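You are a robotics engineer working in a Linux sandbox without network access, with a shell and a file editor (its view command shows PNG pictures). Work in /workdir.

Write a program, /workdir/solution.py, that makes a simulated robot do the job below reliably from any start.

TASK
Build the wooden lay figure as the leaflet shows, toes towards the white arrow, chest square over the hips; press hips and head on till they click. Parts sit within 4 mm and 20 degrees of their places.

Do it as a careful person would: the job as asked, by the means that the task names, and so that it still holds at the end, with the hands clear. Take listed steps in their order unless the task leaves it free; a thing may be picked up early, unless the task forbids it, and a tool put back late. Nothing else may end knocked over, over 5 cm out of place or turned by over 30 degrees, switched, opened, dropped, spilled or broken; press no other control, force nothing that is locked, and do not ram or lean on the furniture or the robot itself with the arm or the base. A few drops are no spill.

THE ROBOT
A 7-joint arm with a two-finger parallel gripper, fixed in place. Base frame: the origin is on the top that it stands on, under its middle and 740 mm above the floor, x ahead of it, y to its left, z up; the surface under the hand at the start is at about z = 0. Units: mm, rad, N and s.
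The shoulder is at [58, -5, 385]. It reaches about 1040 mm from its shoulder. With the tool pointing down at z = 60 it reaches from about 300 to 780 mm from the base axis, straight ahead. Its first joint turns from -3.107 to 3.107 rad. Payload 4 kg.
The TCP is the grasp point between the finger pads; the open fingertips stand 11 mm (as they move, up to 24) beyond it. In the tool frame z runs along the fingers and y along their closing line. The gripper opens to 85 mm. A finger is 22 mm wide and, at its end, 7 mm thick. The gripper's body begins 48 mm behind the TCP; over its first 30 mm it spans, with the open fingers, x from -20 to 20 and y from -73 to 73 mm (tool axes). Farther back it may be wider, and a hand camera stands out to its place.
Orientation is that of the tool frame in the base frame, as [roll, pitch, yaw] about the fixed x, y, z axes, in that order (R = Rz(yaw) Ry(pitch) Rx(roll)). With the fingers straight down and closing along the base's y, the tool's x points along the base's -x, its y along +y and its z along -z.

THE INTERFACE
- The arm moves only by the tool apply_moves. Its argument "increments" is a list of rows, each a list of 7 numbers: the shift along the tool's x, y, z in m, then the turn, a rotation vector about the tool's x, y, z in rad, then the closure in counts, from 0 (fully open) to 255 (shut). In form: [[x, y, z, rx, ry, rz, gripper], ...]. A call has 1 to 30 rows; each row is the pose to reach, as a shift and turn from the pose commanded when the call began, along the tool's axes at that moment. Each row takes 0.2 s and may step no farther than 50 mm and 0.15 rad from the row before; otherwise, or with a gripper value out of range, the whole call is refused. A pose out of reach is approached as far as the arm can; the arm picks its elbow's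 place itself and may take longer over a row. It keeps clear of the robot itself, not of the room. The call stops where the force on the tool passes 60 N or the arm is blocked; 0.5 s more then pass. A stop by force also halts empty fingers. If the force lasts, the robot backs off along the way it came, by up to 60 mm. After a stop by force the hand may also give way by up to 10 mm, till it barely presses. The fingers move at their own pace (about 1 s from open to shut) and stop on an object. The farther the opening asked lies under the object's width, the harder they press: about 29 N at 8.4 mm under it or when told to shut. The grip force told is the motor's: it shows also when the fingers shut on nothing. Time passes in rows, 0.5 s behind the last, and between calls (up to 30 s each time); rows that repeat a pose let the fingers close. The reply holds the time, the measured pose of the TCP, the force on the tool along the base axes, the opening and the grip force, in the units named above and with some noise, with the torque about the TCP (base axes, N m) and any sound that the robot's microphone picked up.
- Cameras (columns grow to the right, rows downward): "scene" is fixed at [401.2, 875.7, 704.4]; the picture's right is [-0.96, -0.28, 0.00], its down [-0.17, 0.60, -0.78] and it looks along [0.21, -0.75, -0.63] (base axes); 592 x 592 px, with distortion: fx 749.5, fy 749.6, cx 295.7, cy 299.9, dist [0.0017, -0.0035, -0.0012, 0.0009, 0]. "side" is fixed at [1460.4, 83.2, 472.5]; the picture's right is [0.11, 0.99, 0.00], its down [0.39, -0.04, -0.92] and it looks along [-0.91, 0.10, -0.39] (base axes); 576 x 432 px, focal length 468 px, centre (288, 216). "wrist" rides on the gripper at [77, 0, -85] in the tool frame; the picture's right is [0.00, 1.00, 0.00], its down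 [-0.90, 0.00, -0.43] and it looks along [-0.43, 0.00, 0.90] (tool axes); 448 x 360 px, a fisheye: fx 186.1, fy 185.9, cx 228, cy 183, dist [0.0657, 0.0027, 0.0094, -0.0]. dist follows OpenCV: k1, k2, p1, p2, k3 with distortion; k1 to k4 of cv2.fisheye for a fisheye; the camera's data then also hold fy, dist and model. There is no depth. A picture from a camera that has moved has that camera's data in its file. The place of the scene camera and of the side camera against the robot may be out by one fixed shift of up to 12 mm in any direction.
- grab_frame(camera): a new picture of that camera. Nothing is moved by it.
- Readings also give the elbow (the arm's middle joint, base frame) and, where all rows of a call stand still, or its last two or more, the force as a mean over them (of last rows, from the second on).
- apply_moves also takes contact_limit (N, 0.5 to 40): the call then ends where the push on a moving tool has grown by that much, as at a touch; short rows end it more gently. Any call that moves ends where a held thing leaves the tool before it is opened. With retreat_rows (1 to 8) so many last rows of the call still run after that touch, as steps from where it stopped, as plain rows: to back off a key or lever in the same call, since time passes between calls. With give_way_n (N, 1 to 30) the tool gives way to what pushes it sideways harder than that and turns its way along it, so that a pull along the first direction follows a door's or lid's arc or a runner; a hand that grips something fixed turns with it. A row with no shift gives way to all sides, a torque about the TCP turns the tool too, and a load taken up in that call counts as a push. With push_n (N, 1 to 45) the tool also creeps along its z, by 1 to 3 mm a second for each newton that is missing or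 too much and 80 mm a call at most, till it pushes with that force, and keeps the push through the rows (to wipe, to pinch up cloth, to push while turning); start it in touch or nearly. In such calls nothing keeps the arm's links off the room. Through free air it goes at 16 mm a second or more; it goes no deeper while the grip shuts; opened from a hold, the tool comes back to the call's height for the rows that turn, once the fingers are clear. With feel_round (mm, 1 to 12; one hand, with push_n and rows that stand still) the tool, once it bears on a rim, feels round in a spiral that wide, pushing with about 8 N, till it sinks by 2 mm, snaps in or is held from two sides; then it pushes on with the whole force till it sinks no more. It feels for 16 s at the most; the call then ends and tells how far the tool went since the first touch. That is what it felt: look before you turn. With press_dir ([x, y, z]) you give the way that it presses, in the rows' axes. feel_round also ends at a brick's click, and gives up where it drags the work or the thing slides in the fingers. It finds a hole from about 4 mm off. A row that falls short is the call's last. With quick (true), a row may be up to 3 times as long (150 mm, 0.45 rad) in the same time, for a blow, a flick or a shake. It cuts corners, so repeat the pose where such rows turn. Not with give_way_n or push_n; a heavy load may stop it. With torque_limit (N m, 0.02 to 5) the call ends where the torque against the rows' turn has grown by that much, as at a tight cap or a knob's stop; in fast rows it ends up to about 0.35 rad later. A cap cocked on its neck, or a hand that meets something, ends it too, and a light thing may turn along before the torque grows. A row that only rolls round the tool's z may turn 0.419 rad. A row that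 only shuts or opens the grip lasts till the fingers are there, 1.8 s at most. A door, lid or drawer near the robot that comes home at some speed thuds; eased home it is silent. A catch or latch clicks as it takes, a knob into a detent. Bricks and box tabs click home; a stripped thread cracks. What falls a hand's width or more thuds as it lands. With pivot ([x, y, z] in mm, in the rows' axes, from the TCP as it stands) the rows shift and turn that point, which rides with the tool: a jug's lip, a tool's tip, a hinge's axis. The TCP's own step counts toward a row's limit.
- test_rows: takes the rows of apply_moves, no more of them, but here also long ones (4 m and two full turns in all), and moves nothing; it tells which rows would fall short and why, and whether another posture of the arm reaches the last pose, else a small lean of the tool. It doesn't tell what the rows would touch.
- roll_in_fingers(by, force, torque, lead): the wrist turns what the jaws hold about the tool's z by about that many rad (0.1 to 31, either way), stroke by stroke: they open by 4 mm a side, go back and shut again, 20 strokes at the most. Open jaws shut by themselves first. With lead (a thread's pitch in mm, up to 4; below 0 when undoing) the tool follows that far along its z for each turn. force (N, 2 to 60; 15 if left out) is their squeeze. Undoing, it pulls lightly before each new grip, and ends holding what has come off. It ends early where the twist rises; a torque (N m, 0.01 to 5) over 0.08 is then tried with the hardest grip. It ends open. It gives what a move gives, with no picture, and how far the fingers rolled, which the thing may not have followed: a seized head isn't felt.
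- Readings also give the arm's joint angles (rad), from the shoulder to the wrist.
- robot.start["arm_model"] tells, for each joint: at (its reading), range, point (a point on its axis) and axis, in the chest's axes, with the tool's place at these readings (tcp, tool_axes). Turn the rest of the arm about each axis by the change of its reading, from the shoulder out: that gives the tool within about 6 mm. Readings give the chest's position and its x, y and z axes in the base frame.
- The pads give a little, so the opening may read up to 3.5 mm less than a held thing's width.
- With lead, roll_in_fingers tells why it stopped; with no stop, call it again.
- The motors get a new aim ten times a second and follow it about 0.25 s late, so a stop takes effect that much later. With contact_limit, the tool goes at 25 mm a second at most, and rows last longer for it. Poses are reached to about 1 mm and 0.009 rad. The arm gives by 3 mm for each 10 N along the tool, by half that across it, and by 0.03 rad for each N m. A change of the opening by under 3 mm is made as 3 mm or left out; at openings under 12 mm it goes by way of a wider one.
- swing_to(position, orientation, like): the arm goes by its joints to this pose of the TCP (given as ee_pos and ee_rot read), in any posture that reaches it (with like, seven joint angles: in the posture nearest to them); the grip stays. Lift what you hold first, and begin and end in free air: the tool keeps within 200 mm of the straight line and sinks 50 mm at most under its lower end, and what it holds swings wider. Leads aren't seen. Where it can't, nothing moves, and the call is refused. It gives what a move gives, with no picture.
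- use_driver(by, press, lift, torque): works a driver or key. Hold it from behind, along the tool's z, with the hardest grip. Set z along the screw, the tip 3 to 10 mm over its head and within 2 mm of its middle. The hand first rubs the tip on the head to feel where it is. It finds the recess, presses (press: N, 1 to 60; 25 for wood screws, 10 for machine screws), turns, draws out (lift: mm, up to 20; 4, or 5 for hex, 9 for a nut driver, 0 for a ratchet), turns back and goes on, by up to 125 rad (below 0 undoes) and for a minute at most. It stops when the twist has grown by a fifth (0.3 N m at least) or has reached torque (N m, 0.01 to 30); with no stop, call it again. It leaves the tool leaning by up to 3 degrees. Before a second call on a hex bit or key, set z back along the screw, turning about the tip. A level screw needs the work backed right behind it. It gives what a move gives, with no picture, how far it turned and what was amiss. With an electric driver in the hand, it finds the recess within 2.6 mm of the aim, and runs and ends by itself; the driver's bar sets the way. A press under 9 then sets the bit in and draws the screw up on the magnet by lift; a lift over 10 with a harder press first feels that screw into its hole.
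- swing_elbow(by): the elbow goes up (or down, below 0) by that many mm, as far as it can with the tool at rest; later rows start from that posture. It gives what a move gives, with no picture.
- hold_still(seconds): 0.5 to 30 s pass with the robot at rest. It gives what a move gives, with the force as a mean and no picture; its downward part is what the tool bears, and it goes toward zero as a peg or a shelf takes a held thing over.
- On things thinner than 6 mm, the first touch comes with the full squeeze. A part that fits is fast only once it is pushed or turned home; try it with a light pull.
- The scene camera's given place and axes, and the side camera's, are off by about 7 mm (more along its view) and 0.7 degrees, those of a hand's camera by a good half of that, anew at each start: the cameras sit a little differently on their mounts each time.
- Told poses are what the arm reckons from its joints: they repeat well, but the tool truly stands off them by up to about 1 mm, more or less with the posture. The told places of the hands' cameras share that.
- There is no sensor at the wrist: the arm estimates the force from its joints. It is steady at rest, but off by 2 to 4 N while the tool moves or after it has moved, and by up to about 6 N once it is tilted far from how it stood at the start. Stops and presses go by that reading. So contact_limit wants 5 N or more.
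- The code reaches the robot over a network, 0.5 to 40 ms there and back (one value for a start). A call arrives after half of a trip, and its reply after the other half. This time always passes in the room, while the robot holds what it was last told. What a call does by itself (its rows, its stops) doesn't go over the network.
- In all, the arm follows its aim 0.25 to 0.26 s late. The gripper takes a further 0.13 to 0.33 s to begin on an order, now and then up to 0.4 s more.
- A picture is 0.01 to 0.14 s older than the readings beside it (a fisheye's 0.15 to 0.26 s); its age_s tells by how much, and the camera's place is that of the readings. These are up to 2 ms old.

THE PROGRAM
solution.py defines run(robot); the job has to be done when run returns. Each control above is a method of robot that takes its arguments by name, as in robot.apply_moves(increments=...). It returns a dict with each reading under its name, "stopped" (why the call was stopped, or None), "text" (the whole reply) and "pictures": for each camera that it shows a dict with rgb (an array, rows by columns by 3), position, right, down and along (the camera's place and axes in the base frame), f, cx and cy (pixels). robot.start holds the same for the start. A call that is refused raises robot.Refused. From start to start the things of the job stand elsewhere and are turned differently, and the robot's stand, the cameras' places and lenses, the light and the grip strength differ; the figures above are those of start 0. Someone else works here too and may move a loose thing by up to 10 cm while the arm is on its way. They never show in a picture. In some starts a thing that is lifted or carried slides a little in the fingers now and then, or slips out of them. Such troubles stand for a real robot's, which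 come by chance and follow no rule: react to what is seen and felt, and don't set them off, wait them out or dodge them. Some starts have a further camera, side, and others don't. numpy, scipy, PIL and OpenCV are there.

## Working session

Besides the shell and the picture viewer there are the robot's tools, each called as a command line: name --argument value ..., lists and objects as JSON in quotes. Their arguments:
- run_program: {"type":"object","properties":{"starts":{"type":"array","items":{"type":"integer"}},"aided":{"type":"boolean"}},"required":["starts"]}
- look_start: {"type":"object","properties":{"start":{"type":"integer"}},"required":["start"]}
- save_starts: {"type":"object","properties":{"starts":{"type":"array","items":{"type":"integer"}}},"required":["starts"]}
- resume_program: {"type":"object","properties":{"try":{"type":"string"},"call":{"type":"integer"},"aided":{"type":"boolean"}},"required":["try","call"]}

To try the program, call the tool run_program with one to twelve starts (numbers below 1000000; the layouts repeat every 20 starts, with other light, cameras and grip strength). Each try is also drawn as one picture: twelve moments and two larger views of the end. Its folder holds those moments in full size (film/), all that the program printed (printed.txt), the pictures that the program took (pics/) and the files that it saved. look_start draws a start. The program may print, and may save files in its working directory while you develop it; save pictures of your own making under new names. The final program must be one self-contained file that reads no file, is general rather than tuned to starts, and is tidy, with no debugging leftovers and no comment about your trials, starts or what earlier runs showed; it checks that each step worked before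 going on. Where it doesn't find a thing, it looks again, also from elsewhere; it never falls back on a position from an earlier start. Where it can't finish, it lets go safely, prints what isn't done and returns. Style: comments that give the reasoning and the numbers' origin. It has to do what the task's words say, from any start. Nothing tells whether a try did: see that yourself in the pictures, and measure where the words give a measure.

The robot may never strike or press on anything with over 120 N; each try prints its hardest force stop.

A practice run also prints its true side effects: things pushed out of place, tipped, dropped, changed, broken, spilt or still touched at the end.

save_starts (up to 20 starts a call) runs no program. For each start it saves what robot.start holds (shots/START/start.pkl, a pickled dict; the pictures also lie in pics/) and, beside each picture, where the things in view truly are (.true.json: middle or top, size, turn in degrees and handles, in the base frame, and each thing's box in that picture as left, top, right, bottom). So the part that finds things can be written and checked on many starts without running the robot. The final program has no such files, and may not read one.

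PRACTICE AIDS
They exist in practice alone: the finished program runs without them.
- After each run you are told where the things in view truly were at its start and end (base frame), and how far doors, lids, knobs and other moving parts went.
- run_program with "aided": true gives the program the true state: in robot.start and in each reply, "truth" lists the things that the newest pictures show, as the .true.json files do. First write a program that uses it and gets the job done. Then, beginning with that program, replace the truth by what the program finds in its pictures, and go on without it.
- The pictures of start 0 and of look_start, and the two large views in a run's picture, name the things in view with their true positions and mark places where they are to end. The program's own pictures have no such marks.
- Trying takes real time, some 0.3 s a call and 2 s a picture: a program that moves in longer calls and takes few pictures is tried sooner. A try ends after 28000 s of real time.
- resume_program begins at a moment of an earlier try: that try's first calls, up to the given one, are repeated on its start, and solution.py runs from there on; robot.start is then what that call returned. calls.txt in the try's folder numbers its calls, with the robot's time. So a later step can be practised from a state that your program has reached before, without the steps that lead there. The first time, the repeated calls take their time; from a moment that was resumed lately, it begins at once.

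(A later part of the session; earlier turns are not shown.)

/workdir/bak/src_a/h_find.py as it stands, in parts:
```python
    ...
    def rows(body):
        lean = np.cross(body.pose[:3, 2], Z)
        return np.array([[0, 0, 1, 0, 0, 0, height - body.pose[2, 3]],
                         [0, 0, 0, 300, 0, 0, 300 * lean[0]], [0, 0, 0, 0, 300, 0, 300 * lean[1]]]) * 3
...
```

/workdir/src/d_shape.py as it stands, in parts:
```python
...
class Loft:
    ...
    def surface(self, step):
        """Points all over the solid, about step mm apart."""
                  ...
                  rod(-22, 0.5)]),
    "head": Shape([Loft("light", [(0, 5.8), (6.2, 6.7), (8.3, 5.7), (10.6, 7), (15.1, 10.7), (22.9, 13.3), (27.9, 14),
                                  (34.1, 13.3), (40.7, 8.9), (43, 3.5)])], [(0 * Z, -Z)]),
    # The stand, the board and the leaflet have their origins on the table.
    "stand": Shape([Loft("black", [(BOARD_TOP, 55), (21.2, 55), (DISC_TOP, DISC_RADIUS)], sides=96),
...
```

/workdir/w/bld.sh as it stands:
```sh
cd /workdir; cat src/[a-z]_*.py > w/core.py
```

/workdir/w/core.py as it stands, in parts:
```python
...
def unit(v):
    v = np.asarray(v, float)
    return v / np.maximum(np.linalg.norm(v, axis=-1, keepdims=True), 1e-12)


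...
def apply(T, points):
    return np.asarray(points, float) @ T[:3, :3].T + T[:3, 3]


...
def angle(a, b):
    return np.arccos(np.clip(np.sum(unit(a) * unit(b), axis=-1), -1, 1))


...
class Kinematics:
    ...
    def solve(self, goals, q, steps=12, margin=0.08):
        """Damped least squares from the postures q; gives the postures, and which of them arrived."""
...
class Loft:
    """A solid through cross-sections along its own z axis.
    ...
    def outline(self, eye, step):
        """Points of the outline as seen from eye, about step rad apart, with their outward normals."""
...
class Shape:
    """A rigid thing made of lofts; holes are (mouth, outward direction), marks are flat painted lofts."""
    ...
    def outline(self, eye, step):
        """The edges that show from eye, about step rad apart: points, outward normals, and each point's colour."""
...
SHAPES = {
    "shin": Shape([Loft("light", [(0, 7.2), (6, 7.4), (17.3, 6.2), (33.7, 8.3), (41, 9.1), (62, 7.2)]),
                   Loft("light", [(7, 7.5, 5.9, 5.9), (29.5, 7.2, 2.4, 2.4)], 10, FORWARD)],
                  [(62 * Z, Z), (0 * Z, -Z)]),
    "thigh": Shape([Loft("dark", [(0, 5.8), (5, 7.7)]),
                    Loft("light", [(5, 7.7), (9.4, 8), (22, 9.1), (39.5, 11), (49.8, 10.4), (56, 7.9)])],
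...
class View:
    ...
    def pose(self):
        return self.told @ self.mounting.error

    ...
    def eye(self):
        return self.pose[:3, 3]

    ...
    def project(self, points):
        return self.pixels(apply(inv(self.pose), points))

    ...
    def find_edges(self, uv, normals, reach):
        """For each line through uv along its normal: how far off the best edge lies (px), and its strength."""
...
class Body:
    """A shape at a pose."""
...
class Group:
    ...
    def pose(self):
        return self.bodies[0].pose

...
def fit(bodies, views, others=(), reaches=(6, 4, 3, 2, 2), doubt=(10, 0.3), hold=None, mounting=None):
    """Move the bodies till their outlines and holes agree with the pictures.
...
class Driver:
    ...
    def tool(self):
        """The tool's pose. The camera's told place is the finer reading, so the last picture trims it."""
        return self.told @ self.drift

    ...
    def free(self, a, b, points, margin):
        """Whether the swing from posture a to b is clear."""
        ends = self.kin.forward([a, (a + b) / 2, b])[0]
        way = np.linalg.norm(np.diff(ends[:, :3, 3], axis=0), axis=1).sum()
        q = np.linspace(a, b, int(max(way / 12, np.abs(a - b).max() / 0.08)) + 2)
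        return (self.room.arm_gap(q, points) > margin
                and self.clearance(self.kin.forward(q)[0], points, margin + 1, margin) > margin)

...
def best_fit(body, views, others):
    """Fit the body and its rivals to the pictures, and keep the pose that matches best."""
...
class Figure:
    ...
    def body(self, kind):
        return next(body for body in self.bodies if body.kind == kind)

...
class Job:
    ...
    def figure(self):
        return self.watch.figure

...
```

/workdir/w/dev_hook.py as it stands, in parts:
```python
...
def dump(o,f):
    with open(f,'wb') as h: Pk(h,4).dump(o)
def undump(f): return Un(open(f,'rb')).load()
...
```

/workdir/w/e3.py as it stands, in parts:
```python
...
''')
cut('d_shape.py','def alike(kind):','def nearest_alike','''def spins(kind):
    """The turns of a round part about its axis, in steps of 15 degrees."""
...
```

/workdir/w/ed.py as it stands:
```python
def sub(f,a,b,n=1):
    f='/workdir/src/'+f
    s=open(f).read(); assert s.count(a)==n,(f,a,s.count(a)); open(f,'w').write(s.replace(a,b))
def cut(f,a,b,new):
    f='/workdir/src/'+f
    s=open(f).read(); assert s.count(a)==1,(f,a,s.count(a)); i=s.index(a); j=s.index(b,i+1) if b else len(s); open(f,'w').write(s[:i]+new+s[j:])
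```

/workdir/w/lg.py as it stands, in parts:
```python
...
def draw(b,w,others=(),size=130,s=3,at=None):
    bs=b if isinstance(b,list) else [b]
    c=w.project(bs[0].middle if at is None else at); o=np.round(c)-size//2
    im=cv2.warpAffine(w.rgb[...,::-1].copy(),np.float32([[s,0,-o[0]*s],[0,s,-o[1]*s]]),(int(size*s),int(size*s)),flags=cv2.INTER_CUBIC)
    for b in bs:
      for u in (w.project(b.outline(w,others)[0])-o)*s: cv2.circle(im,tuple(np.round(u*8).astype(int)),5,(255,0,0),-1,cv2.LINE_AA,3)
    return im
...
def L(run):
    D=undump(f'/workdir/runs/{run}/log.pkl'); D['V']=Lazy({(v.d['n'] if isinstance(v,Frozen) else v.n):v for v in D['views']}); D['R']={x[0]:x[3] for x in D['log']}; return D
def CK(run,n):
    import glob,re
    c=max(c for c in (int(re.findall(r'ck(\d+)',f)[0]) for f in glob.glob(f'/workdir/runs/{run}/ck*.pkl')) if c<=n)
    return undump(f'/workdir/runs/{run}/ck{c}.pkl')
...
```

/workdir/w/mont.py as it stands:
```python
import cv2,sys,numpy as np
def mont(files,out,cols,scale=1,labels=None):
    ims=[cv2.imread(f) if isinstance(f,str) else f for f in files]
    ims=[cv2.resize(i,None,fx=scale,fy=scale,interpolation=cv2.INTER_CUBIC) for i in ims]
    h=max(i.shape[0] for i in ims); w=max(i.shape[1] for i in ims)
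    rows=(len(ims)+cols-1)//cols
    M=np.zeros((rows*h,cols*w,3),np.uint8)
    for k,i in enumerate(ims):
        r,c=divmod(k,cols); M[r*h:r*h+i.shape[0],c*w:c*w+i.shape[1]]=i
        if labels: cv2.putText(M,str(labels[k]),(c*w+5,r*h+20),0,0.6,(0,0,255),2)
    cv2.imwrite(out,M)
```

```bash
cd /workdir/w; export OMP_NUM_THREADS=1 OPENBLAS_NUM_THREADS=1; sed -n 95,277p ../src/e_view.py
```

```text
        lines = uv[:, None] + offsets[:, None] * normals[:, None]
        aside = 0.7 * normals[:, None, ::-1] * [1, -1]
        colour = (self.sample(self.lab, lines + aside) + self.sample(self.lab, lines - aside)) / 2
        slope, offsets = np.linalg.norm(colour[:, 2:] - colour[:, :-2], axis=2), offsets[1:-1]
        peak = (slope[:, 1:-1] >= slope[:, :-2]) & (slope[:, 1:-1] > slope[:, 2:])
        worth = peak * np.sqrt(slope[:, 1:-1]) * np.exp(-(offsets[1:-1] / reach) ** 2)
        rows, best = np.arange(len(uv)), worth.argmax(1) + 1
        before, top, after = (slope[rows, best + i] for i in (-1, 0, 1))
        fine = np.clip(0.5 * (before - after) / np.minimum(before - 2 * top + after, -1e-6), -1, 1)
        return offsets[best] + 0.5 * fine, top * (worth.max(1) > 0)

    def find_hole(self, uv, radius, reach):
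        """The middle of the dark spot of about this radius (px) within reach of uv, or None."""
        half = int(reach + 3 * radius + 3)
        middle = np.round(uv)
        around = grid(*[np.arange(-half, half + 1)] * 2)[:, ::-1].reshape(2 * half + 1, -1, 2)
        red = self.sample(self.rgb[..., 0], middle + around).astype(np.float32)
        size = 2 * int(1.5 * radius + 1.5) + 1
        filled = cv2.morphologyEx(red, cv2.MORPH_CLOSE, cv2.getStructuringElement(cv2.MORPH_ELLIPSE, (size, size)))
        dark = (filled - red) / (filled + 10)
        score = cv2.GaussianBlur(dark, (0, 0), radius / 2) * (np.linalg.norm(around, axis=2) < reach + 1)
        best = np.unravel_index(score.argmax(), score.shape)
        if score[best] < 0.28:
            return None
        weight = np.maximum(dark - 0.3 * dark[best], 0) * (np.linalg.norm(around - around[best], axis=2) < radius + 2.5)
        return middle + np.tensordot(weight, around, 2) / weight.sum()


def behind_hand(eye, points, width):
    """Whether the fingers or the palm lie between eye and the points (all in the tool frame)."""
    boxes = sight_boxes(width) + [[-1.0], [1.0]]
    rays = points - eye
    rays = np.where(np.abs(rays) < 1e-6, 1e-6, rays)
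    ends = (boxes - eye)[None] / rays[:, None, None]
    enter, leave = ends.min(2).max(2), ends.max(2).min(2)
    return ((enter < leave) & (enter < 1) & (leave > 0)).any(1)


class Body:
    """A shape at a pose."""

    def __init__(self, kind, pose):
        self.kind, self.shape, self.pose = kind, SHAPES[kind], pose
        self.seen = 0  # how many points of its outline the last fit's pictures showed

    @property
    def middle(self):
        return apply(self.pose, self.shape.middle)

    def cloud(self):
        return apply(self.pose, self.shape.points)

    def overlaps(self, other):
        """Whether a good part of this body lies in or on the other, as no two real things can."""
        if np.linalg.norm(self.middle - other.middle) > self.shape.radius + other.shape.radius:
            return False
        points = apply(inv(other.pose) @ self.pose, self.shape.points[::5])
        return np.mean(other.shape.inside(points) | (other.shape.tree.query(points)[0] < 2)) > 0.3

    def hides(self, eye, points, colours=""):
        back = inv(self.pose)
        return self.shape.hides(apply(back, eye), apply(back, points), colours)

    def outline(self, view, others=()):
        """The visible outline in a picture, a point to every 2 px: points, outward normals, and each point's colour."""
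        points, normals, colours = self.shape.outline(apply(inv(self.pose), view.eye), 2 / view.focal[0])
        points, normals = apply(self.pose, points), normals @ self.pose[:3, :3].T
        seen = view.shows(points)
        for other in [*others, *view.carried]:
            if other is not self:
                seen[seen] = ~other.hides(view.eye, points[seen] + normals[seen], colours[seen])
        return points[seen], normals[seen], colours[seen]

    def measure(self, view, others, reach):
        """Compare the body with a picture.

        Gives rows of (point, direction in the picture, miss along it in px, weight, px by which it
        shifts if the body swells by 1 mm), and how much of the outline has an edge within a pixel.
        """
        points, normals, colours = self.outline(view, others)
        if len(points) < 8:
            return np.zeros((0, 8)), (0, 0)
        uv = view.project(points)
        swell = (view.project(points + 0.1 * normals) - uv) / 0.1
        across = unit(swell)
        miss, strength = view.find_edges(uv, across, reach)
        # Neighbouring points err alike (shading, a slightly wrong shape), so each counts for little.
        weight = np.clip((strength - 1.5) / 6, 0, 1) * np.where(colours == "steel", 0.6, 1.0)
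        rows = [np.column_stack([points, across, miss, weight, np.linalg.norm(swell, axis=1)])]
        wood = colours != "steel"
        tally = np.sum((np.abs(miss) < 1) * np.clip((strength - 1) / 3, 0, 1) * wood), wood.sum()
        for mouth, outward in self.shape.holes:
            mouth, outward = apply(self.pose, [mouth]), self.pose[:3, :3] @ outward
            radius = BORE * view.focal[0] / np.linalg.norm(view.eye - mouth)
            rim = mouth + outward + 4 * np.vstack([self.pose[:3, :2].T, -self.pose[:3, :2].T])
            if (radius < 1.4 or angle(outward, view.eye - mouth[0]) > 1.05 or not view.shows(rim).all()
                    or any(other.hides(view.eye, rim).any() for other in [self, *others, *view.carried])):
                continue
            spot = view.find_hole(view.project(mouth[0]), radius, reach)
            if spot is not None:
                rows.append(np.column_stack([mouth[[0, 0]], np.eye(2), spot - view.project(mouth[0]), [30, 30], [0, 0]]))
        return np.vstack(rows), tally


class Group:
    """Bodies that are fitted as one rigid thing."""

    def __init__(self, bodies):
        self.bodies, self.shape = bodies, bodies[0].shape

    @property
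    def pose(self):
        return self.bodies[0].pose

    @pose.setter
    def pose(self, pose):
        move = pose @ inv(self.pose)
        for body in self.bodies:
            body.pose = move @ body.pose

    @property
    def middle(self):
        return self.bodies[0].middle

    def measure(self, view, others, reach):
        rows, tallies = zip(*[body.measure(view, others, reach) for body in self.bodies])
        return np.vstack(rows), np.sum(tallies, 0)


def pixel_slopes(view, rows):
    """How the measured direction of each row changes as its point moves (px per mm, base axes)."""
    uv = view.project(rows[:, :3])
    return np.column_stack([np.sum((view.project(rows[:, :3] + 0.05 * e) - uv) * rows[:, 3:5], 1) / 0.05
                            for e in np.eye(3)])


def fit(bodies, views, others=(), reaches=(6, 4, 3, 2, 2), doubt=(10, 0.3), hold=None, mounting=None):
    """Move the bodies till their outlines and holes agree with the pictures.

    doubt (mm, rad) is how far off the present poses may be. hold(body) may give further rows
    (slopes against the body's shift and turn, and the miss), such as that it rests on the table.
    With a mounting, that camera's error is fitted too. Gives each body's share of matched outline.
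    """
    first = [body.pose for body in bodies]
    size = 7 * len(bodies) + 6
    for reach in reaches:
        slopes, misses, weights, tallies = [np.zeros((0, size))], [[]], [[]], np.zeros((len(bodies), 2))
        for i, body in enumerate(bodies):
            for view in views:
                rows, tally = body.measure(view, others, reach)
                tallies[i] += tally
                g = pixel_slopes(view, rows)
                J = np.zeros((len(rows), size))
                J[:, 7 * i:7 * i + 7] = np.hstack([g, np.cross(rows[:, :3] - body.middle, g), rows[:, 7:]])
                if view.mounting is mounting:
                    R = view.pose[:3, :3]
                    J[:, -6:] = -np.hstack([g @ R, np.cross(rows[:, :3] - view.eye, g) @ R])
                slopes.append(J), misses.append(rows[:, 5]), weights.append(rows[:, 6])
        J, miss, weight = map(np.concatenate, (slopes, misses, weights))
        A, b = np.zeros((size, size)), np.zeros(size)
        for i, body in enumerate(bodies):
            own = slice(7 * i, 7 * i + 6)
            back = np.concatenate([apply(first[i], body.shape.middle) - body.middle, rotvec(first[i] @ inv(body.pose))])
            rows = np.column_stack([np.eye(6), back]) / np.repeat(doubt, 3)[:, None]
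            if hold:
                rows = np.vstack([rows, hold(body)])
            A[own, own], b[own] = rows[:, :6].T @ rows[:, :6], rows[:, :6].T @ rows[:, 6]
            # Blur and shading make outlines look 0.3 mm too wide or narrow, which must not pass for distance.
            A[own.stop, own.stop] = 0.3 ** -2
        A[-6:, -6:] = np.diag(np.repeat([5.0, 0.01], 3) ** -2)
        step = np.zeros(size)
        for scale in np.geomspace(reach, max(0.5, reach / 5), 6):
            w = weight / (1 + ((miss - J @ step) / scale) ** 2) ** 2
            step = np.linalg.solve(A + J.T @ (J * w[:, None]), b + J.T @ (miss * w))
        for body, move in zip(bodies, step[:-6].reshape(-1, 7)):
            body.pose = shift(move[:3]) @ turn(move[3:6], body.middle) @ body.pose
        if mounting:
            mounting.error = mounting.error @ shift(step[-6:-3]) @ turn(step[-3:])
    for body, tally in zip(bodies, tallies):
        body.seen = tally[1]
    return tallies[:, 0] / np.maximum(tallies[:, 1], 1)
```

```bash
cd /workdir/w; export OMP_NUM_THREADS=1 OPENBLAS_NUM_THREADS=1; cat > hd.py <<'E'
from lg import *
import glob,os
def cases():
    for run in sorted(os.path.basename(d) for d in glob.glob('/workdir/runs/01[78]_*')):
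        N=[l.split() for l in open(f'/workdir/runs/{run}/notes.txt')]; D=L(run)
        for i,w in enumerate(N):
            if len(w)>3 and w[1]=='take' and w[2]=='head' and float(w[4])>.8:
                n=int(w[0]); ks=sorted(k for k in D['V'] if k<=n)[-int(w[3]):]
                job=CK(run,ks[0]); p=[p for p in job.watch.loose if p.kind=='head']
                h=[x for x in D['R'][ks[-1]]['truth'] if x['name']=='figure head']
                if p and h: yield run,n,[D['V'][k] for k in ks],p[0],[b for b in job.watch.bodies if b is not p[0]],h[0]
def leaning(tilt):
    def hold(body):
        z=body.pose[:3,2]; ax=unit(np.cross(Z,z))
        return np.append(np.append(np.zeros(3),ax),tilt-angle(z,Z))[None]/0.003
    return hold
if __name__=='__main__':
    C=list(cases()); dump(C,'heads.pkl'); ims=[]
    for run,n,views,p,others,h in C:
        best_fit(p,views,others); a=Body('head',p.pose)
        b=Body('head',p.pose); m=fit([b],views,others,(3,2,2,2),(4,.2),leaning(np.radians(h['tilt'])))[0]
        low=lambda x:(lambda P:(P[:,2].min(),apply(x.pose,SHAPES['head'].hull[SHAPES['head'].hull[:,2]<7])[:,2].min()))(apply(x.pose,SHAPES['head'].hull))
        print(run,n,h['tilt'],'%.1f'%np.degrees(angle(a.pose[:3,2],Z)),'match %.2f %.2f'%(p.match,m),'err',np.array(h['centre'])-a.middle,np.array(h['centre'])-b.middle,np.array(low(a)),np.array(low(b)))
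        if run in('018_start89','018_start85','018_start83') and h['tilt']==76 and len(ims)<3: ims.append(np.vstack([np.hstack([draw(x,v,others,size=70,s=4) for v in views]) for x in (a,b)]))
    cv2.imwrite('a.png',np.vstack(ims[:2]))
E
python hd.py
```

```text
017_start61 661 76 82.1 match 0.90 0.87 err [-1.33  1.02 -1.2 ] [-1.47  1.02 -0.69] [ 9.21 13.51] [ 9.15 10.88]
017_start61 678 76 70.4 match 0.88 0.88 err [-0.8   0.7  -0.33] [-0.97  0.79 -0.83] [8.64 8.64] [ 9.27 11.  ]
017_start61 693 76 71.3 match 0.91 0.88 err [-0.8   0.94 -0.77] [-0.82  1.   -1.18] [9.38 9.38] [ 9.61 11.34]
017_start61 723 76 79.8 match 0.93 0.86 err [-1.03  0.9  -1.35] [-0.87  0.73 -0.91] [ 9.51 12.82] [ 9.34 11.08]
017_start62 1219 76 75.3 match 0.90 0.93 err [-1.37  0.69 -0.56] [-1.4   0.77 -0.6 ] [ 9.05 10.48] [ 9.05 10.78]
017_start62 1252 76 79.7 match 0.95 0.87 err [-0.72 -0.1  -1.  ] [-0.65 -0.34 -0.56] [ 9.17 12.44] [ 9.   10.74]
017_start62 1291 76 78.8 match 0.92 0.91 err [-0.78  0.35 -0.77] [-0.61  0.35 -0.52] [1.   3.91] [0.95 2.7 ]
017_start62 1307 76 79.3 match 0.93 0.89 err [-0.14  0.29 -0.5 ] [-0.1   0.28 -0.28] [0.69 3.82] [0.72 2.46]
017_start62 1345 76 79.9 match 0.91 0.87 err [-0.92 -0.14 -0.32] [-0.94  0.07  0.05] [ 9.47 12.84] [ 9.38 11.12]
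017_start64 995 77 79.9 match 0.98 0.93 err [-0.17  0.77 -1.52] [-0.01  0.72 -1.17] [0.67 4.05] [0.52 2.69]
017_start67 749 76 78.0 match 0.81 0.81 err [-1.18 -0.39 -0.32] [-1.3  -0.19 -0.08] [ 9.6  12.19] [ 9.52 11.26]
017_start70 705 76 73.3 match 0.89 0.89 err [ 0.51 -0.24 -0.63] [ 0.86 -0.28 -0.89] [10.3 10.9] [10.33 12.06]
017_start70 719 76 71.8 match 0.87 0.87 err [ 0.85 -0.25 -0.62] [ 0.75 -0.1  -0.97] [10.39 10.39] [10.4  12.13]
017_start70 758 76 80.6 match 0.93 0.90 err [ 0.81  0.26 -1.06] [ 0.99  0.24 -0.71] [10.17 13.82] [10.14 11.88]
017_start72 819 76 81.2 match 0.89 0.82 err [-0.57  0.21  0.07] [-0.75  0.37  0.52] [-1.    2.92] [-1.08  0.66]
017_start74 651 76 82.1 match 0.95 0.92 err [ 0.28  0.39 -1.63] [ 0.2   0.38 -1.3 ] [0.64 4.94] [0.73 2.47]
017_start74 665 76 81.0 match 0.94 0.93 err [-0.06  0.5  -1.04] [-0.06  0.49 -0.8 ] [0.12 3.94] [0.24 1.98]
017_start74 695 76 79.9 match 0.97 0.89 err [ 0.72  0.   -1.3 ] [ 1.03 -0.31 -0.94] [ 9.45 12.82] [ 9.38 11.12]
017_start77 689 74 78.0 match 0.96 0.91 err [ 0.94 -0.44 -1.  ] [ 0.82 -0.07 -0.75] [ 9.28 11.85] [ 9.35 10.25]
017_start78 694 76 79.8 match 0.96 0.91 err [ 0.33 -0.62 -0.73] [ 0.72 -0.74 -0.36] [0.88 4.21] [0.8  2.54]
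017_start79 661 74 78.6 match 0.93 0.84 err [ 0.82 -0.58 -0.93] [ 0.54 -0.54 -0.44] [ 9.17 11.98] [9.04 9.94]
018_start80 659 96 97.9 match 0.92 0.90 err [-0.52 -0.52 -1.05] [-0.6  -0.6  -1.07] [ 0.14 12.28] [ 0.51 11.57]
018_start83 724 76 80.2 match 0.96 0.90 err [-1.04 -0.1  -1.41] [-1.12  0.04 -0.98] [ 9.54 13.03] [ 9.41 11.16]
018_start84 736 77 80.1 match 0.97 0.92 err [-0.51 -1.19 -1.01] [-0.27 -1.24 -0.64] [0.15 3.6 ] [0.03 2.17]
018_start85 732 76 79.8 match 0.91 0.90 err [-0.47 -0.34 -1.42] [-0.35 -0.12 -0.94] [ 9.58 12.89] [ 9.37 11.11]
018_start86 589 76 81.2 match 0.92 0.86 err [-0.77 -0.57 -1.41] [-0.77 -0.82 -1.  ] [ 9.47 13.4 ] [ 9.45 11.18]
018_start86 603 76 80.6 match 0.94 0.88 err [-0.74 -0.38 -1.59] [-0.75 -0.3  -1.22] [ 9.69 13.37] [ 9.66 11.4 ]
018_start88 850 76 80.3 match 0.92 0.86 err [ 0.81 -0.2  -1.22] [ 0.62 -0.07 -0.68] [ 9.34 12.88] [ 9.12 10.86]
018_start88 864 76 80.4 match 0.94 0.88 err [ 0.55 -0.16 -0.9 ] [ 0.43  0.01 -0.48] [ 9.02 12.59] [ 8.91 10.66]
018_start89 679 76 79.6 match 0.97 0.93 err [ 1.18  0.73 -0.18] [ 1.12  0.59 -0.07] [0.35 3.6 ] [0.51 2.25]
018_start89 709 76 79.4 match 0.95 0.88 err [-0.23  1.   -1.4 ] [-0.15  0.83 -1.09] [ 9.59 12.74] [ 9.55 11.28]
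018_start89 1067 76 79.0 match 0.96 0.88 err [-0.22  0.71 -0.88] [-0.54  0.57 -0.57] [10.09 13.06] [10.   11.74]
018_start91 669 76 78.2 match 0.88 0.89 err [-1.3   0.6  -0.81] [-1.26  0.62 -0.67] [ 9.08 11.73] [ 9.1  10.84]
018_start93 743 76 79.4 match 0.96 0.88 err [ 0.61  0.56 -1.27] [ 0.57  0.83 -1.03] [0.45 3.63] [0.5  2.22]
018_start95 780 76 79.1 match 0.93 0.93 err [ 0.12 -0.74 -0.02] [ 0.07 -0.75  0.16] [ 9.22 12.27] [ 9.3  11.02]
018_start96 907 76 67.0 match 0.95 0.92 err [0.5  0.29 0.97] [ 0.62  0.92 -0.  ] [7.28 7.28] [ 9.44 11.17]
018_start96 921 76 79.6 match 0.92 0.89 err [ 0.79  1.68 -0.83] [ 0.69  1.33 -0.39] [10.01 13.26] [ 9.82 11.56]
018_start96 939 76 97.3 match 0.94 0.91 err [ 0.37  2.75 -2.91] [ 0.64  1.11 -0.06] [10.15 21.92] [ 9.53 11.25]
018_start96 953 76 74.2 match 0.97 0.94 err [0.55 0.72 0.35] [0.56 0.89 0.07] [ 9.24 10.22] [ 9.38 11.11]
018_start96 967 76 77.8 match 0.92 0.90 err [0.78 0.9  0.25] [0.79 0.48 0.57] [ 9.05 11.52] [ 8.86 10.6 ]
```

View /workdir/w/a.png

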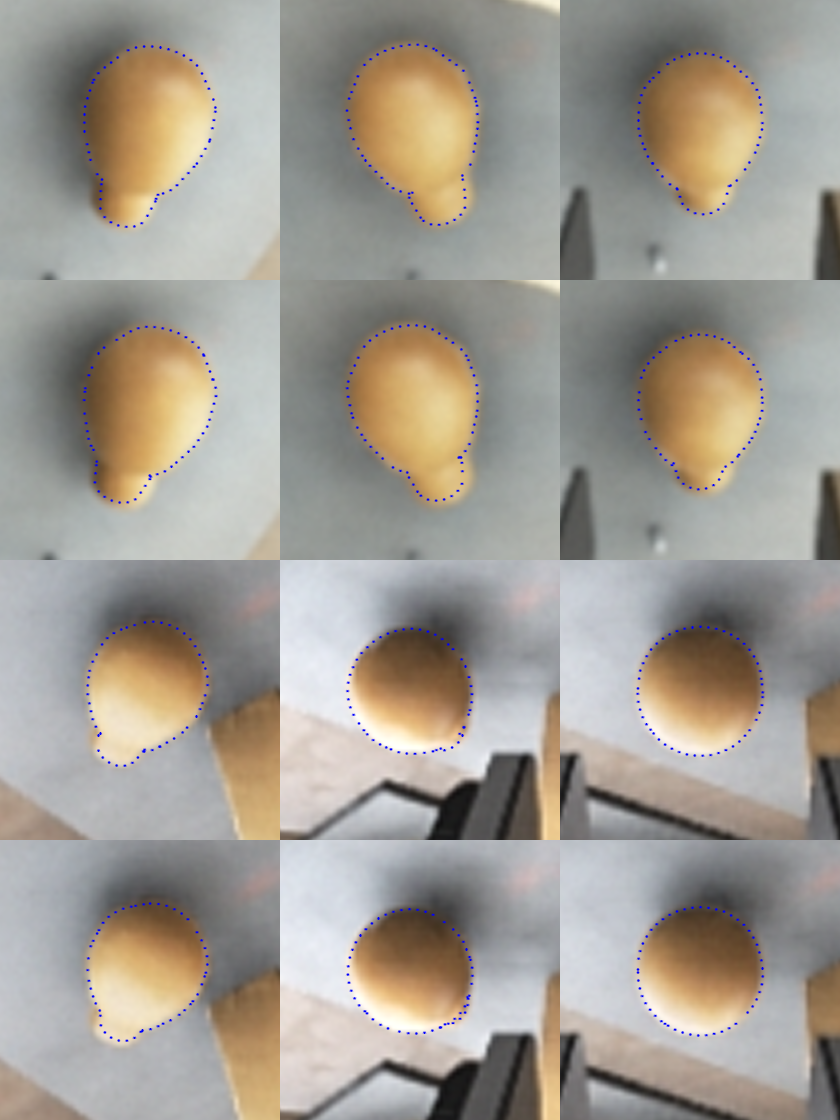

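```bash
cd /workdir/w; export OMP_NUM_THREADS=1 OPENBLAS_NUM_THREADS=1; cat > hd2.py <<'E'
from hd import *
from scipy.optimize import least_squares
C=undump('heads.pkl')
def setshape(sec):
    SHAPES['head']=Shape([Loft('light',[tuple(s) for s in sec])],[(0*Z,-Z)])
sec=np.array([(0,5.8),(3,6.25),(6.2,6.7),(8.3,5.7),(10.6,7),(15.1,10.7),(22.9,13.3),(27.9,14),(34.1,13.3),(40.7,8.9),(43,3.5)],float)
B=[]
for run,n,views,p,others,h in C:
    if h['tilt'] in(74,76,77,96):
        best_fit(p,views,others); B.append([p.pose,views,others,h])
for it in range(6):
    setshape(sec); rows=[]; ms=[]; errs=[]; free=[]
    for c in B:
        pose,views,others,h=c; b=Body('head',pose)
        ms.append(fit([b],views,others,(3,2,2),(4,.2),leaning(np.radians(h['tilt'])))[0]); c[0]=b.pose
        errs.append(np.append(b.pose[:3,2]@(np.array(h['centre'])-apply(b.pose,21.5*Z)),h['centre'][2]-apply(b.pose,21.5*Z)[2]))
        f=Body('head',b.pose); fit([f],views,others,(3,2,2),(4,.2)); free.append(np.degrees(angle(f.pose[:3,2],Z))-h['tilt'])
        for v in views:
            P,Nn,col=b.outline(v,others)
            if len(P)<8: continue
            uv=v.project(P); sw=(v.project(P+.1*Nn)-uv)/.1; miss,st=v.find_edges(uv,unit(sw),2.5)
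            l=apply(inv(b.pose),P); n=Nn@b.pose[:3,:3]; r=np.hypot(l[:,0],l[:,1])
            rows.append(np.column_stack([l[:,2],r,(n[:,0]*l[:,0]+n[:,1]*l[:,1])/np.maximum(r,.01),n[:,2],miss/np.linalg.norm(sw,axis=1),np.clip((st-1.5)/6,0,1)]))
    R=np.vstack(rows); R=R[R[:,5]>.2]
    W=np.array([np.interp(R[:,0],sec[:,0],e) for e in np.eye(len(sec))]).T
    J=np.hstack([W*R[:,3:4],W*R[:,2:3]]); x=np.zeros(J.shape[1])
    for k in range(5):
        w=R[:,5]/(1+((R[:,4]-J@x)/.5)**2)**2
        x=np.linalg.solve(J.T@(J*w[:,None])+25*np.eye(len(x)),J.T@(w*R[:,4]))
    print('match %.3f'%np.mean(ms),'along,z err',np.mean(errs,0),'free tilt bias %.1f sd %.1f'%(np.median(free),np.std(free)),'mean miss %.2f'%np.median(R[:,4]))
    print(np.round(sec,1).tolist())
    sec=sec+x.reshape(2,-1).T
E
python hd2.py
```

```text
match 0.890 along,z err [ 0.21 -0.58] free tilt bias 3.4 sd 2.5 mean miss 0.14
[[0.0, 5.8], [3.0, 6.2], [6.2, 6.7], [8.3, 5.7], [10.6, 7.0], [15.1, 10.7], [22.9, 13.3], [27.9, 14.0], [34.1, 13.3], [40.7, 8.9], [43.0, 3.5]]
match 0.926 along,z err [ 0.3  -0.51] free tilt bias 2.0 sd 1.4 mean miss 0.08
[[-0.2, 6.3], [3.0, 6.5], [6.2, 6.9], [8.3, 5.9], [10.5, 7.1], [15.0, 10.8], [23.0, 13.3], [27.8, 14.1], [34.2, 13.3], [40.8, 9.0], [43.0, 3.5]]
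match 0.966 along,z err [ 0.31 -0.46] free tilt bias 0.7 sd 1.4 mean miss 0.04
[[-0.2, 6.8], [2.9, 6.9], [6.2, 7.2], [8.3, 6.1], [10.5, 7.1], [15.1, 10.8], [23.0, 13.3], [27.8, 14.1], [34.3, 13.3], [40.9, 9.1], [43.0, 3.5]]
match 0.979 along,z err [ 0.3  -0.47] free tilt bias 0.3 sd 1.2 mean miss 0.01
[[-0.0, 7.1], [2.9, 7.3], [6.2, 7.4], [8.3, 6.4], [10.5, 7.2], [15.1, 10.8], [23.0, 13.3], [27.7, 14.1], [34.3, 13.3], [40.9, 9.1], [43.0, 3.5]]
match 0.979 along,z err [ 0.28 -0.48] free tilt bias 0.2 sd 1.1 mean miss 0.00
[[0.0, 7.1], [2.9, 7.4], [6.2, 7.5], [8.4, 6.7], [10.5, 7.3], [15.1, 10.8], [23.1, 13.3], [27.6, 14.1], [34.3, 13.3], [40.9, 9.1], [43.0, 3.5]]
match 0.978 along,z err [ 0.28 -0.48] free tilt bias 0.3 sd 1.1 mean miss 0.00
[[0.1, 7.2], [2.9, 7.5], [6.2, 7.5], [8.4, 6.9], [10.5, 7.3], [15.1, 10.8], [23.1, 13.3], [27.6, 14.1], [34.3, 13.3], [40.9, 9.1], [43.0, 3.5]]
```

```bash
cd /workdir/w; export OMP_NUM_THREADS=1 OPENBLAS_NUM_THREADS=1; python - <<'E'
from ed import *
cut('d_shape.py','''    "head": Shape([Loft("light", [(0, 5.8)''','''    # The stand, the board''','''    "head": Shape([Loft("light", [(0, 7.3), (10.5, 7.3), (15.1, 10.8), (23, 13.3), (27.7, 14.1), (34.3, 13.3),
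                                  (40.9, 9.1), (43, 3.5)])], [(0 * Z, -Z)]),
''')
E
sh bld.sh; cat > hd3.py <<'E'
from hd import *
NAME={'ball':'figure waist ball'}
def allcases():
    for run in sorted(os.path.basename(d) for d in glob.glob('/workdir/runs/018_*')):
        N=[l.split() for l in open(f'/workdir/runs/{run}/notes.txt')]; D=L(run)
        for i,w in enumerate(N):
            if len(w)>3 and w[1]=='take' and w[2]!='head' and float(w[4])>.7:
                n=int(w[0]); ks=sorted(k for k in D['V'] if k<=n)[-int(w[3]):]; kind=w[2]
                job=CK(run,ks[0]); v=D['V'][ks[-1]]; aim=v.tool[:3,3]+45*v.tool[:3,2]
                p=[p for p in job.watch.loose if p.kind==kind]
                h=[x for x in D['R'][ks[-1]]['truth'] if x['name']==NAME.get(kind,'figure '+kind)]
                if p and h:
                    p=min(p,key=lambda p:np.linalg.norm(p.middle-aim)); h=min(h,key=lambda x:np.linalg.norm(x['centre']-p.middle))
                    yield kind,[D['V'][k] for k in ks],p,[b for b in job.watch.bodies if b is not p],h
def holder(h):
    if h['tilt']>0: return leaning(np.radians(h['tilt']))
    return lambda b: np.column_stack([np.eye(6)[3:5],np.cross(b.pose[:3,2],Z*np.sign(b.pose[2,2]))[:2]])/0.003
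if __name__=='__main__':
    C=list(allcases())
    for kind,views,p,others,h in C: best_fit(p,views,others)
    dump(C,'allc.pkl')
E
python hd3.py; cat > hd4.py <<'E'
from hd3 import *
C=undump('allc.pkl')
for kind in sys.argv[1:]:
    S=SHAPES[kind]; B=[c for c in C if c[0]==kind][:26]; lofts=list(S.lofts)
    for it in range(4):
        S=SHAPES[kind]=Shape(lofts,S.holes); trees=[cKDTree(l.surface(.6)) for l in lofts]; rows=[]; ms=[]; free=[]; errs=[]
        for _,views,p,others,h in B:
            b=Body(kind,p.pose); ms.append(fit([b],views,others,(3,2,2),(4,.2),holder(h))[0]); p.pose=b.pose
            f=Body(kind,b.pose); fit([f],views,others,(3,2,2),(4,.2)); free.append(np.degrees(angle(f.pose[:3,2],b.pose[:3,2])))
            errs.append(h['centre'][2]-(lambda z:(z.min()+z.max())/2)(apply(b.pose,S.hull)[:,2]))
            for v in views:
                P,Nn,col=b.outline(v,others)
                if len(P)<8: continue
                uv=v.project(P); sw=(v.project(P+.1*Nn)-uv)/.1; miss,st=v.find_edges(uv,unit(sw),2.5)
                l=apply(inv(b.pose),P); own=np.argmin([t.query(l)[0] for t in trees],0)
                rows.append(np.column_stack([l,Nn@b.pose[:3,:3],miss/np.linalg.norm(sw,axis=1),np.clip((st-1.5)/6,0,1),own]))
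        R0=np.vstack(rows); R0=R0[R0[:,7]>.2]
        print(kind,len(B),'match %.3f'%np.mean(ms),'free lean err %.1f'%np.mean(free),'z err %.2f'%np.mean(errs),'miss %.2f'%np.median(R0[:,6]))
        for k,lo in enumerate(lofts):
            if lo.colour=='steel': continue
            if it in(0,3): print('   ',np.round(lo.sections[:,:2] if np.allclose(lo.sections[:,1],lo.sections[:,2]) else lo.sections,1).tolist())
            R=R0[R0[:,8]==k]; sec=lo.sections.copy(); l=apply(inv(lo.place),R[:,:3]); n=R[:,3:6]@lo.place[:3,:3]
            W=np.array([np.interp(l[:,2],sec[:,0],e) for e in np.eye(len(sec))]).T; rx,ry,mid=(W@sec[:,1:]).T
            jx=W*(n[:,0]*l[:,0]/rx)[:,None]; jy=W*(n[:,1]*(l[:,1]-mid)/ry)[:,None]; rnd=np.allclose(sec[:,1],sec[:,2])
            J=np.hstack([W*n[:,2:3]]+([jx+jy] if rnd else [jx,jy])); x=np.zeros(J.shape[1])
            for _ in range(5):
                w=R[:,7]/(1+((R[:,6]-J@x)/.5)**2)**2
                x=np.linalg.solve(J.T@(J*w[:,None])+25*np.eye(len(x)),J.T@(w*R[:,6]))
            x=x.reshape(-1,len(sec)); sec[:,:3]+=np.column_stack([x[0],x[1],x[-1]])
            lofts[k]=Loft(lo.colour,sec,lo.power,lo.place,lo.mesh.shape[1])
E
(python hd4.py ball thigh chest > o1.txt 2>&1 &); python hd4.py hips shin arm > o2.txt 2>&1; sleep 10; cat o1.txt o2.txt
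```

```text
ball 12 match 0.961 free lean err 1.6 z err -0.29 miss -0.17
    [[0.0, 9.0], [2.1, 10.9], [4.7, 12.5], [8.0, 13.3], [11.3, 12.5], [13.9, 10.9], [16.0, 9.0]]
ball 12 match 0.965 free lean err 1.4 z err -0.25 miss -0.01
ball 12 match 0.965 free lean err 1.3 z err -0.23 miss -0.01
ball 12 match 0.965 free lean err 1.4 z err -0.22 miss -0.01
    [[0.0, 9.0], [2.1, 10.9], [4.8, 12.3], [8.0, 13.1], [11.4, 12.4], [14.0, 11.0], [16.0, 9.0]]
thigh 26 match 0.981 free lean err 0.3 z err -0.45 miss 0.12
    [[0.0, 5.8], [5.0, 7.7]]
    [[5.0, 7.7], [9.4, 8.0], [22.0, 9.1], [39.5, 11.0], [49.8, 10.4], [56.0, 7.9]]
thigh 26 match 0.984 free lean err 0.3 z err -0.52 miss 0.01
thigh 26 match 0.986 free lean err 0.3 z err -0.57 miss -0.01
thigh 26 match 0.985 free lean err 0.3 z err -0.60 miss -0.01
    [[0.3, 5.6], [4.8, 7.9]]
    [[4.9, 7.9], [9.4, 8.1], [22.0, 9.4], [39.5, 11.1], [49.9, 10.5], [56.1, 8.0]]
chest 11 match 0.979 free lean err 0.5 z err -0.17 miss -0.25
    [[0.0, 18.3, 11.4, 0.0], [13.3, 23.1, 13.9, 0.0], [32.6, 28.2, 17.0, 0.0], [44.9, 29.0, 17.5, 0.0], [50.0, 28.5, 17.2, 0.0]]
chest 11 match 0.992 free lean err 0.3 z err -0.07 miss -0.03
chest 11 match 0.991 free lean err 0.2 z err -0.04 miss -0.00
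chest 11 match 0.991 free lean err 0.2 z err -0.03 miss 0.00
    [[0.0, 18.4, 11.4, 0.0], [13.3, 23.2, 14.0, 0.0], [32.4, 28.3, 17.0, 0.0], [45.0, 29.0, 17.4, 0.0], [49.4, 28.1, 17.0, 0.0]]
hips 18 match 0.962 free lean err 0.2 z err -5.93 miss -0.17
    [[0.0, 22.7, 13.7, 0.0], [4.5, 26.0, 15.7, 0.0], [14.6, 25.9, 15.6, 0.0], [27.7, 19.2, 11.1, 0.0]]
hips 18 match 0.972 free lean err 0.2 z err -5.90 miss -0.12
hips 18 match 0.972 free lean err 0.2 z err -5.87 miss -0.11
hips 18 match 0.969 free lean err 0.2 z err -5.84 miss -0.11
    [[0.0, 22.7, 13.3, 0.0], [4.5, 25.9, 15.4, 0.0], [14.6, 25.8, 15.7, 0.0], [27.8, 18.9, 11.0, 0.0]]
shin 26 match 0.971 free lean err 0.3 z err -0.37 miss -0.01
    [[0.0, 7.2], [6.0, 7.4], [17.3, 6.2], [33.7, 8.3], [41.0, 9.1], [62.0, 7.2]]
    [[7.0, 7.5, 5.9, 5.9], [29.5, 7.2, 2.4, 2.4]]
shin 26 match 0.974 free lean err 0.2 z err -0.40 miss -0.01
shin 26 match 0.975 free lean err 0.2 z err -0.42 miss -0.00
shin 26 match 0.974 free lean err 0.2 z err -0.44 miss -0.00
    [[0.2, 7.3], [6.0, 7.4], [17.2, 6.2], [33.7, 8.4], [41.0, 9.1], [62.0, 7.2]]
    [[7.0, 7.5, 5.6, 5.9], [29.6, 7.2, 2.1, 2.4]]
arm 26 match 0.971 free lean err 0.3 z err -1.57 miss -0.06
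    [[-94.1, 2.2], [-88.3, 5.4], [-79.4, 5.5], [-73.3, 4.3], [-52.9, 6.1], [-46.2, 5.4], [-13.0, 7.3], [0.0, 6.1]]
    [[-5.3, 5.8, 4.5, 5.5], [-4.1, 6.8, 5.5, 5.5], [16.0, 6.8, 5.5, 5.5], [21.5, 5.3, 3.4, 3.2]]
arm 26 match 0.975 free lean err 0.2 z err -1.60 miss -0.02
arm 26 match 0.975 free lean err 0.2 z err -1.59 miss -0.01
arm 26 match 0.976 free lean err 0.2 z err -1.60 miss -0.01
    [[-94.0, 2.1], [-88.3, 5.3], [-79.5, 5.5], [-73.3, 4.2], [-52.9, 6.1], [-46.2, 5.3], [-13.0, 7.3], [-0.3, 6.0]]
    [[-5.2, 5.6, 4.2, 5.5], [-3.8, 6.5, 5.4, 5.5], [15.8, 6.5, 5.7, 5.5], [21.6, 5.2, 3.6, 3.2]]
```

```bash
cd /workdir/w; export OMP_NUM_THREADS=1 OPENBLAS_NUM_THREADS=1; awk '$1>=435 && $1<=545' ../runs/018_start95/notes.txt | grep -v " push " | cut -c1-150; python - <<'E'
from lg import *
D=L('018_start95'); V=D['V']; ns=[n for n in V if 455<=n<=546]; print(ns)
job=CK('018_start95',435)
ims=[]
for n in ns:
    v=V[n]; t=D['R'][n].get('truth')
    print(n,[(x['name'][7:],x['centre'],x['yaw'],x['tilt']) for x in t if any(k in x['name'] for k in('arm','chest','stand'))], v.carried and (v.carried[0].middle,apply(v.carried[0].pose,-22*Z)))
print(job.figure.body('chest').pose)
v=V[ns[-2]]; a=draw(v.carried[0],v,size=150,s=4,at=apply(v.carried[0].pose,-22*Z))
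v=V[ns[-1]]; b=draw(v.carried[0],v,size=150,s=4,at=apply(v.carried[0].pose,-22*Z))
cv2.imwrite('a.png',np.hstack([a,b]))
E
```

```text
435  follow 3 0.94 597.0 [-0.01  0.27 -2.33] [-0.06 -0.04  0.19]
435   exam chest 3 1 1.0 205.0 [-0.06  0.15] 0.0 0.14
435  seated chest 3 1.0 205.0
435 PLAN arm Seat c5.5(3.8 1.7) L51,37 d12 o33-28
453 take arm 3 0.99 [ 0.92  0.25 -0.12] [ 0.15 -0.22  0.26]
455  at None [0.99 0.57 1.49] [-0.11  0.06 -0.2 ]
457  width 28.1 28.4 34.5 [-0.31 -0.33  0.49] [-0.05  0.02  0.06]
460  hold 0.96 126.0 [-0.1   1.61 -0.5 ] [ 1.23  0.49 -1.19] 28.1
474  hold 0.97 127.0 [ 0.14  0.05 -0.21] [-0.44 -0.09  0.06] 28.1
474  follow 3 0.92 721.0 [-0.18  0.14  1.13] [-0.02  0.01 -0.18]
474   exam chest 3 1 1.0 183.0 [0.13 0.42] 0.0 0.3
477  hold 0.9 127.0 [-0.06  0.11  0.46] [ 0.07  0.35 -0.01] 28.1
477  follow 4 0.9 1078.0 [ 0.27  0.05 -0.15] [ 0.01  0.03 -0.18]
477   exam chest 4 1 0.99 273.0 [0.22 0.45] 0.0 0.58
479  probe [-0.2  0.   0. ] True [-0.12  1.01 -0.43] [-0.8, 0.0, 1.4]
488  probe [ 0.2 -0.4  0. ] True [-0.13  0.41 -0.33] [-0.8, 0.8, 2.1]
499  probe [ 1.  -0.4  0. ] True [ 1.08 -0.19 -0.13] [-0.5, 1.7, 1.3]
509  probe [-1.  -0.4  0. ] True [-0.92  0.11 -0.33] [-0.2, 0.7, 2.2]
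512  probe [-0.2 -0.8  0. ] True [-0.22 -0.79 -0.13] [-1.7, 0.1, 1.3]
515  probe [1.4 0.8 0. ] True [ 1.37  0.01 -0.52] [1.1, 0.5, 2.7]
518  probe [-2.2  0.   0. ] True [-3.02  0.41 -0.23] [2.0, 0.0, 0.6]
521  probe [-1.8 -0.8  0. ] True [-1.52 -0.39 -0.33] [0.2, -1.3, 0.0]
524  probe [1.4 1.2 0. ] True [ 1.58  1.01 -0.63] [-0.2, -0.6, -0.3]
527  probe [ 1.  -1.6  0. ] True [ 0.68 -2.29  0.07] [0.2, 1.2, 0.8]
530  probe [-1.8  1.2  0. ] True [-2.62  0.91 -0.42] [1.0, -1.6, 1.3]
533  probe [ 2.6 -0.4  0. ] True [ 3.08 -0.39 -0.23] [0.2, 1.3, 0.8]
536  probe [-1.4  1.2  0. ] True [-1.43  2.41 -0.52] [0.2, -0.1, 0.5]
539  probe [ 1.8 -1.2  0. ] True [ 2.38 -1.79 -0.43] [1.2, 0.8, 0.9]
542 TROUBLE the arm did not find its way in 
544  hold 0.98 126.0 [-0.02 -0.09 -0.35] [ 0.08 -0.36  0.07] 28.1
544 PUT arm Place 0.45
[460, 468, 471, 474, 477, 544]
460 [('chest', [467.0, 370.0, 212.0], -90.0, 0), ('arm', [601.0, 699.0, 14.0], -32.0, 87), ('arm', [397.0, 568.0, 55.0], 58.0, 90), ('stand', [467.0, 371.0, 80.0], 90.0, 0)] (array([397.54, 569.47,  54.76]), array([409.01, 550.85,  54.62]))
468 [('chest', [467.0, 370.0, 212.0], -90.0, 0), ('arm', [601.0, 699.0, 14.0], -32.0, 87), ('arm', [444.0, 456.0, 287.0], 89.0, 1), ('stand', [467.0, 371.0, 80.0], 90.0, 0)] (array([444.74, 457.55, 286.65]), array([444.93, 448.39, 306.51]))
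471 [('chest', [467.0, 370.0, 212.0], -90.0, 0), ('arm', [601.0, 699.0, 14.0], -32.0, 87), ('arm', [491.0, 346.0, 323.0], 89.0, 1), ('stand', [467.0, 371.0, 80.0], 90.0, 0)] (array([491.92, 347.2 , 322.42]), array([492.12, 338.06, 342.28]))
474 [('chest', [467.0, 370.0, 212.0], -90.0, 0), ('arm', [601.0, 699.0, 14.0], -32.0, 87), ('arm', [468.0, 400.0, 305.0], 89.0, 1), ('stand', [467.0, 371.0, 80.0], 90.0, 0)] (array([468.19, 401.76, 304.77]), array([468.39, 392.47, 324.57]))
477 [('chest', [467.0, 370.0, 212.0], -90.0, 0), ('arm', [601.0, 699.0, 14.0], -32.0, 87), ('arm', [466.0, 401.0, 229.0], 88.0, 0), ('stand', [467.0, 371.0, 80.0], 90.0, 0)] (array([467.07, 402.93, 228.42]), array([467.14, 393.14, 247.97]))
544 [('chest', [468.0, 370.0, 212.0], -98.0, 0), ('arm', [601.0, 699.0, 14.0], -32.0, 87), ('arm', [466.0, 399.0, 305.0], 88.0, 0), ('stand', [467.0, 370.0, 80.0], 90.0, 0)] (array([466.5 , 400.89, 305.2 ]), array([466.52, 391.21, 324.81]))
[[ -0.    -1.    -0.   467.04]
 [  1.    -0.     0.   371.06]
 [ -0.    -0.     1.   186.89]
 [  0.     0.     0.     1.  ]]
```

View /workdir/w/a.png

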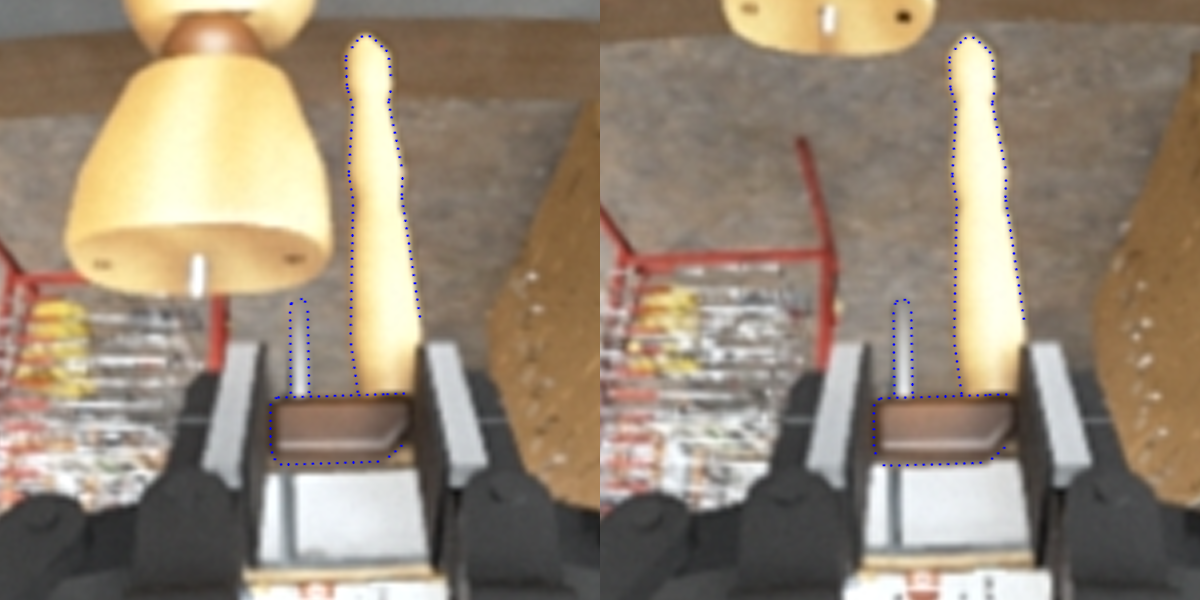

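```bash
cd /workdir/w; python - <<'E'
import glob,re,collections
R=collections.defaultdict(list)
for f in sorted(glob.glob('/workdir/runs/018_*/notes.txt')):
    N=open(f).read().split('\n'); kind=None
    ev=[]
    for l in N:
        w=l.split()
        if len(w)<2: continue
        if w[1] in('PLAN','PUT'): kind=w[2]
        if w[1]=='probe':
            z=-float(re.findall(r'\[([^\]]*)\]',l)[1].split()[2]); ev.append([kind,z,'True' in l,0,None])
        elif w[1]=='push' and ev and ev[-1][4] is None: ev[-1][3]+=1
        elif w[1] in('down','pressed','seated','follow') and ev and ev[-1][4] is None: ev[-1][4]=True
        elif w[1]=='TROUBLE' and ev and ev[-1][4] is None: ev[-1][4]=False
    for k,z,st,p,ok in ev:
        if st: R[k].append('%.1f%s%s'%(z,'P' if p else '','+' if ok else ''))
for k,v in R.items(): print(k,*v)
E
```

```text
arm 0.2P 0.0P 0.2P -0.6 -1.4 -1.2 0.8P 0.9P 0.5P 0.4P 0.3P 0.1P 0.3 0.1 0.5 0.2 0.3 0.6 -0.1 0.4 0.2 0.5 0.4 -1.3
hips 3.7P+ 0.0P 2.5P+
thigh -0.4 -0.1P -0.5 -0.8
chest 4.8P+ 2.4P+
head -0.6 1.2P+ -0.3P 0.2P 0.2P 0.4 0.4 0.5 1.1P 0.8P 1.7P+ 2.9P+ 1.5P+
```

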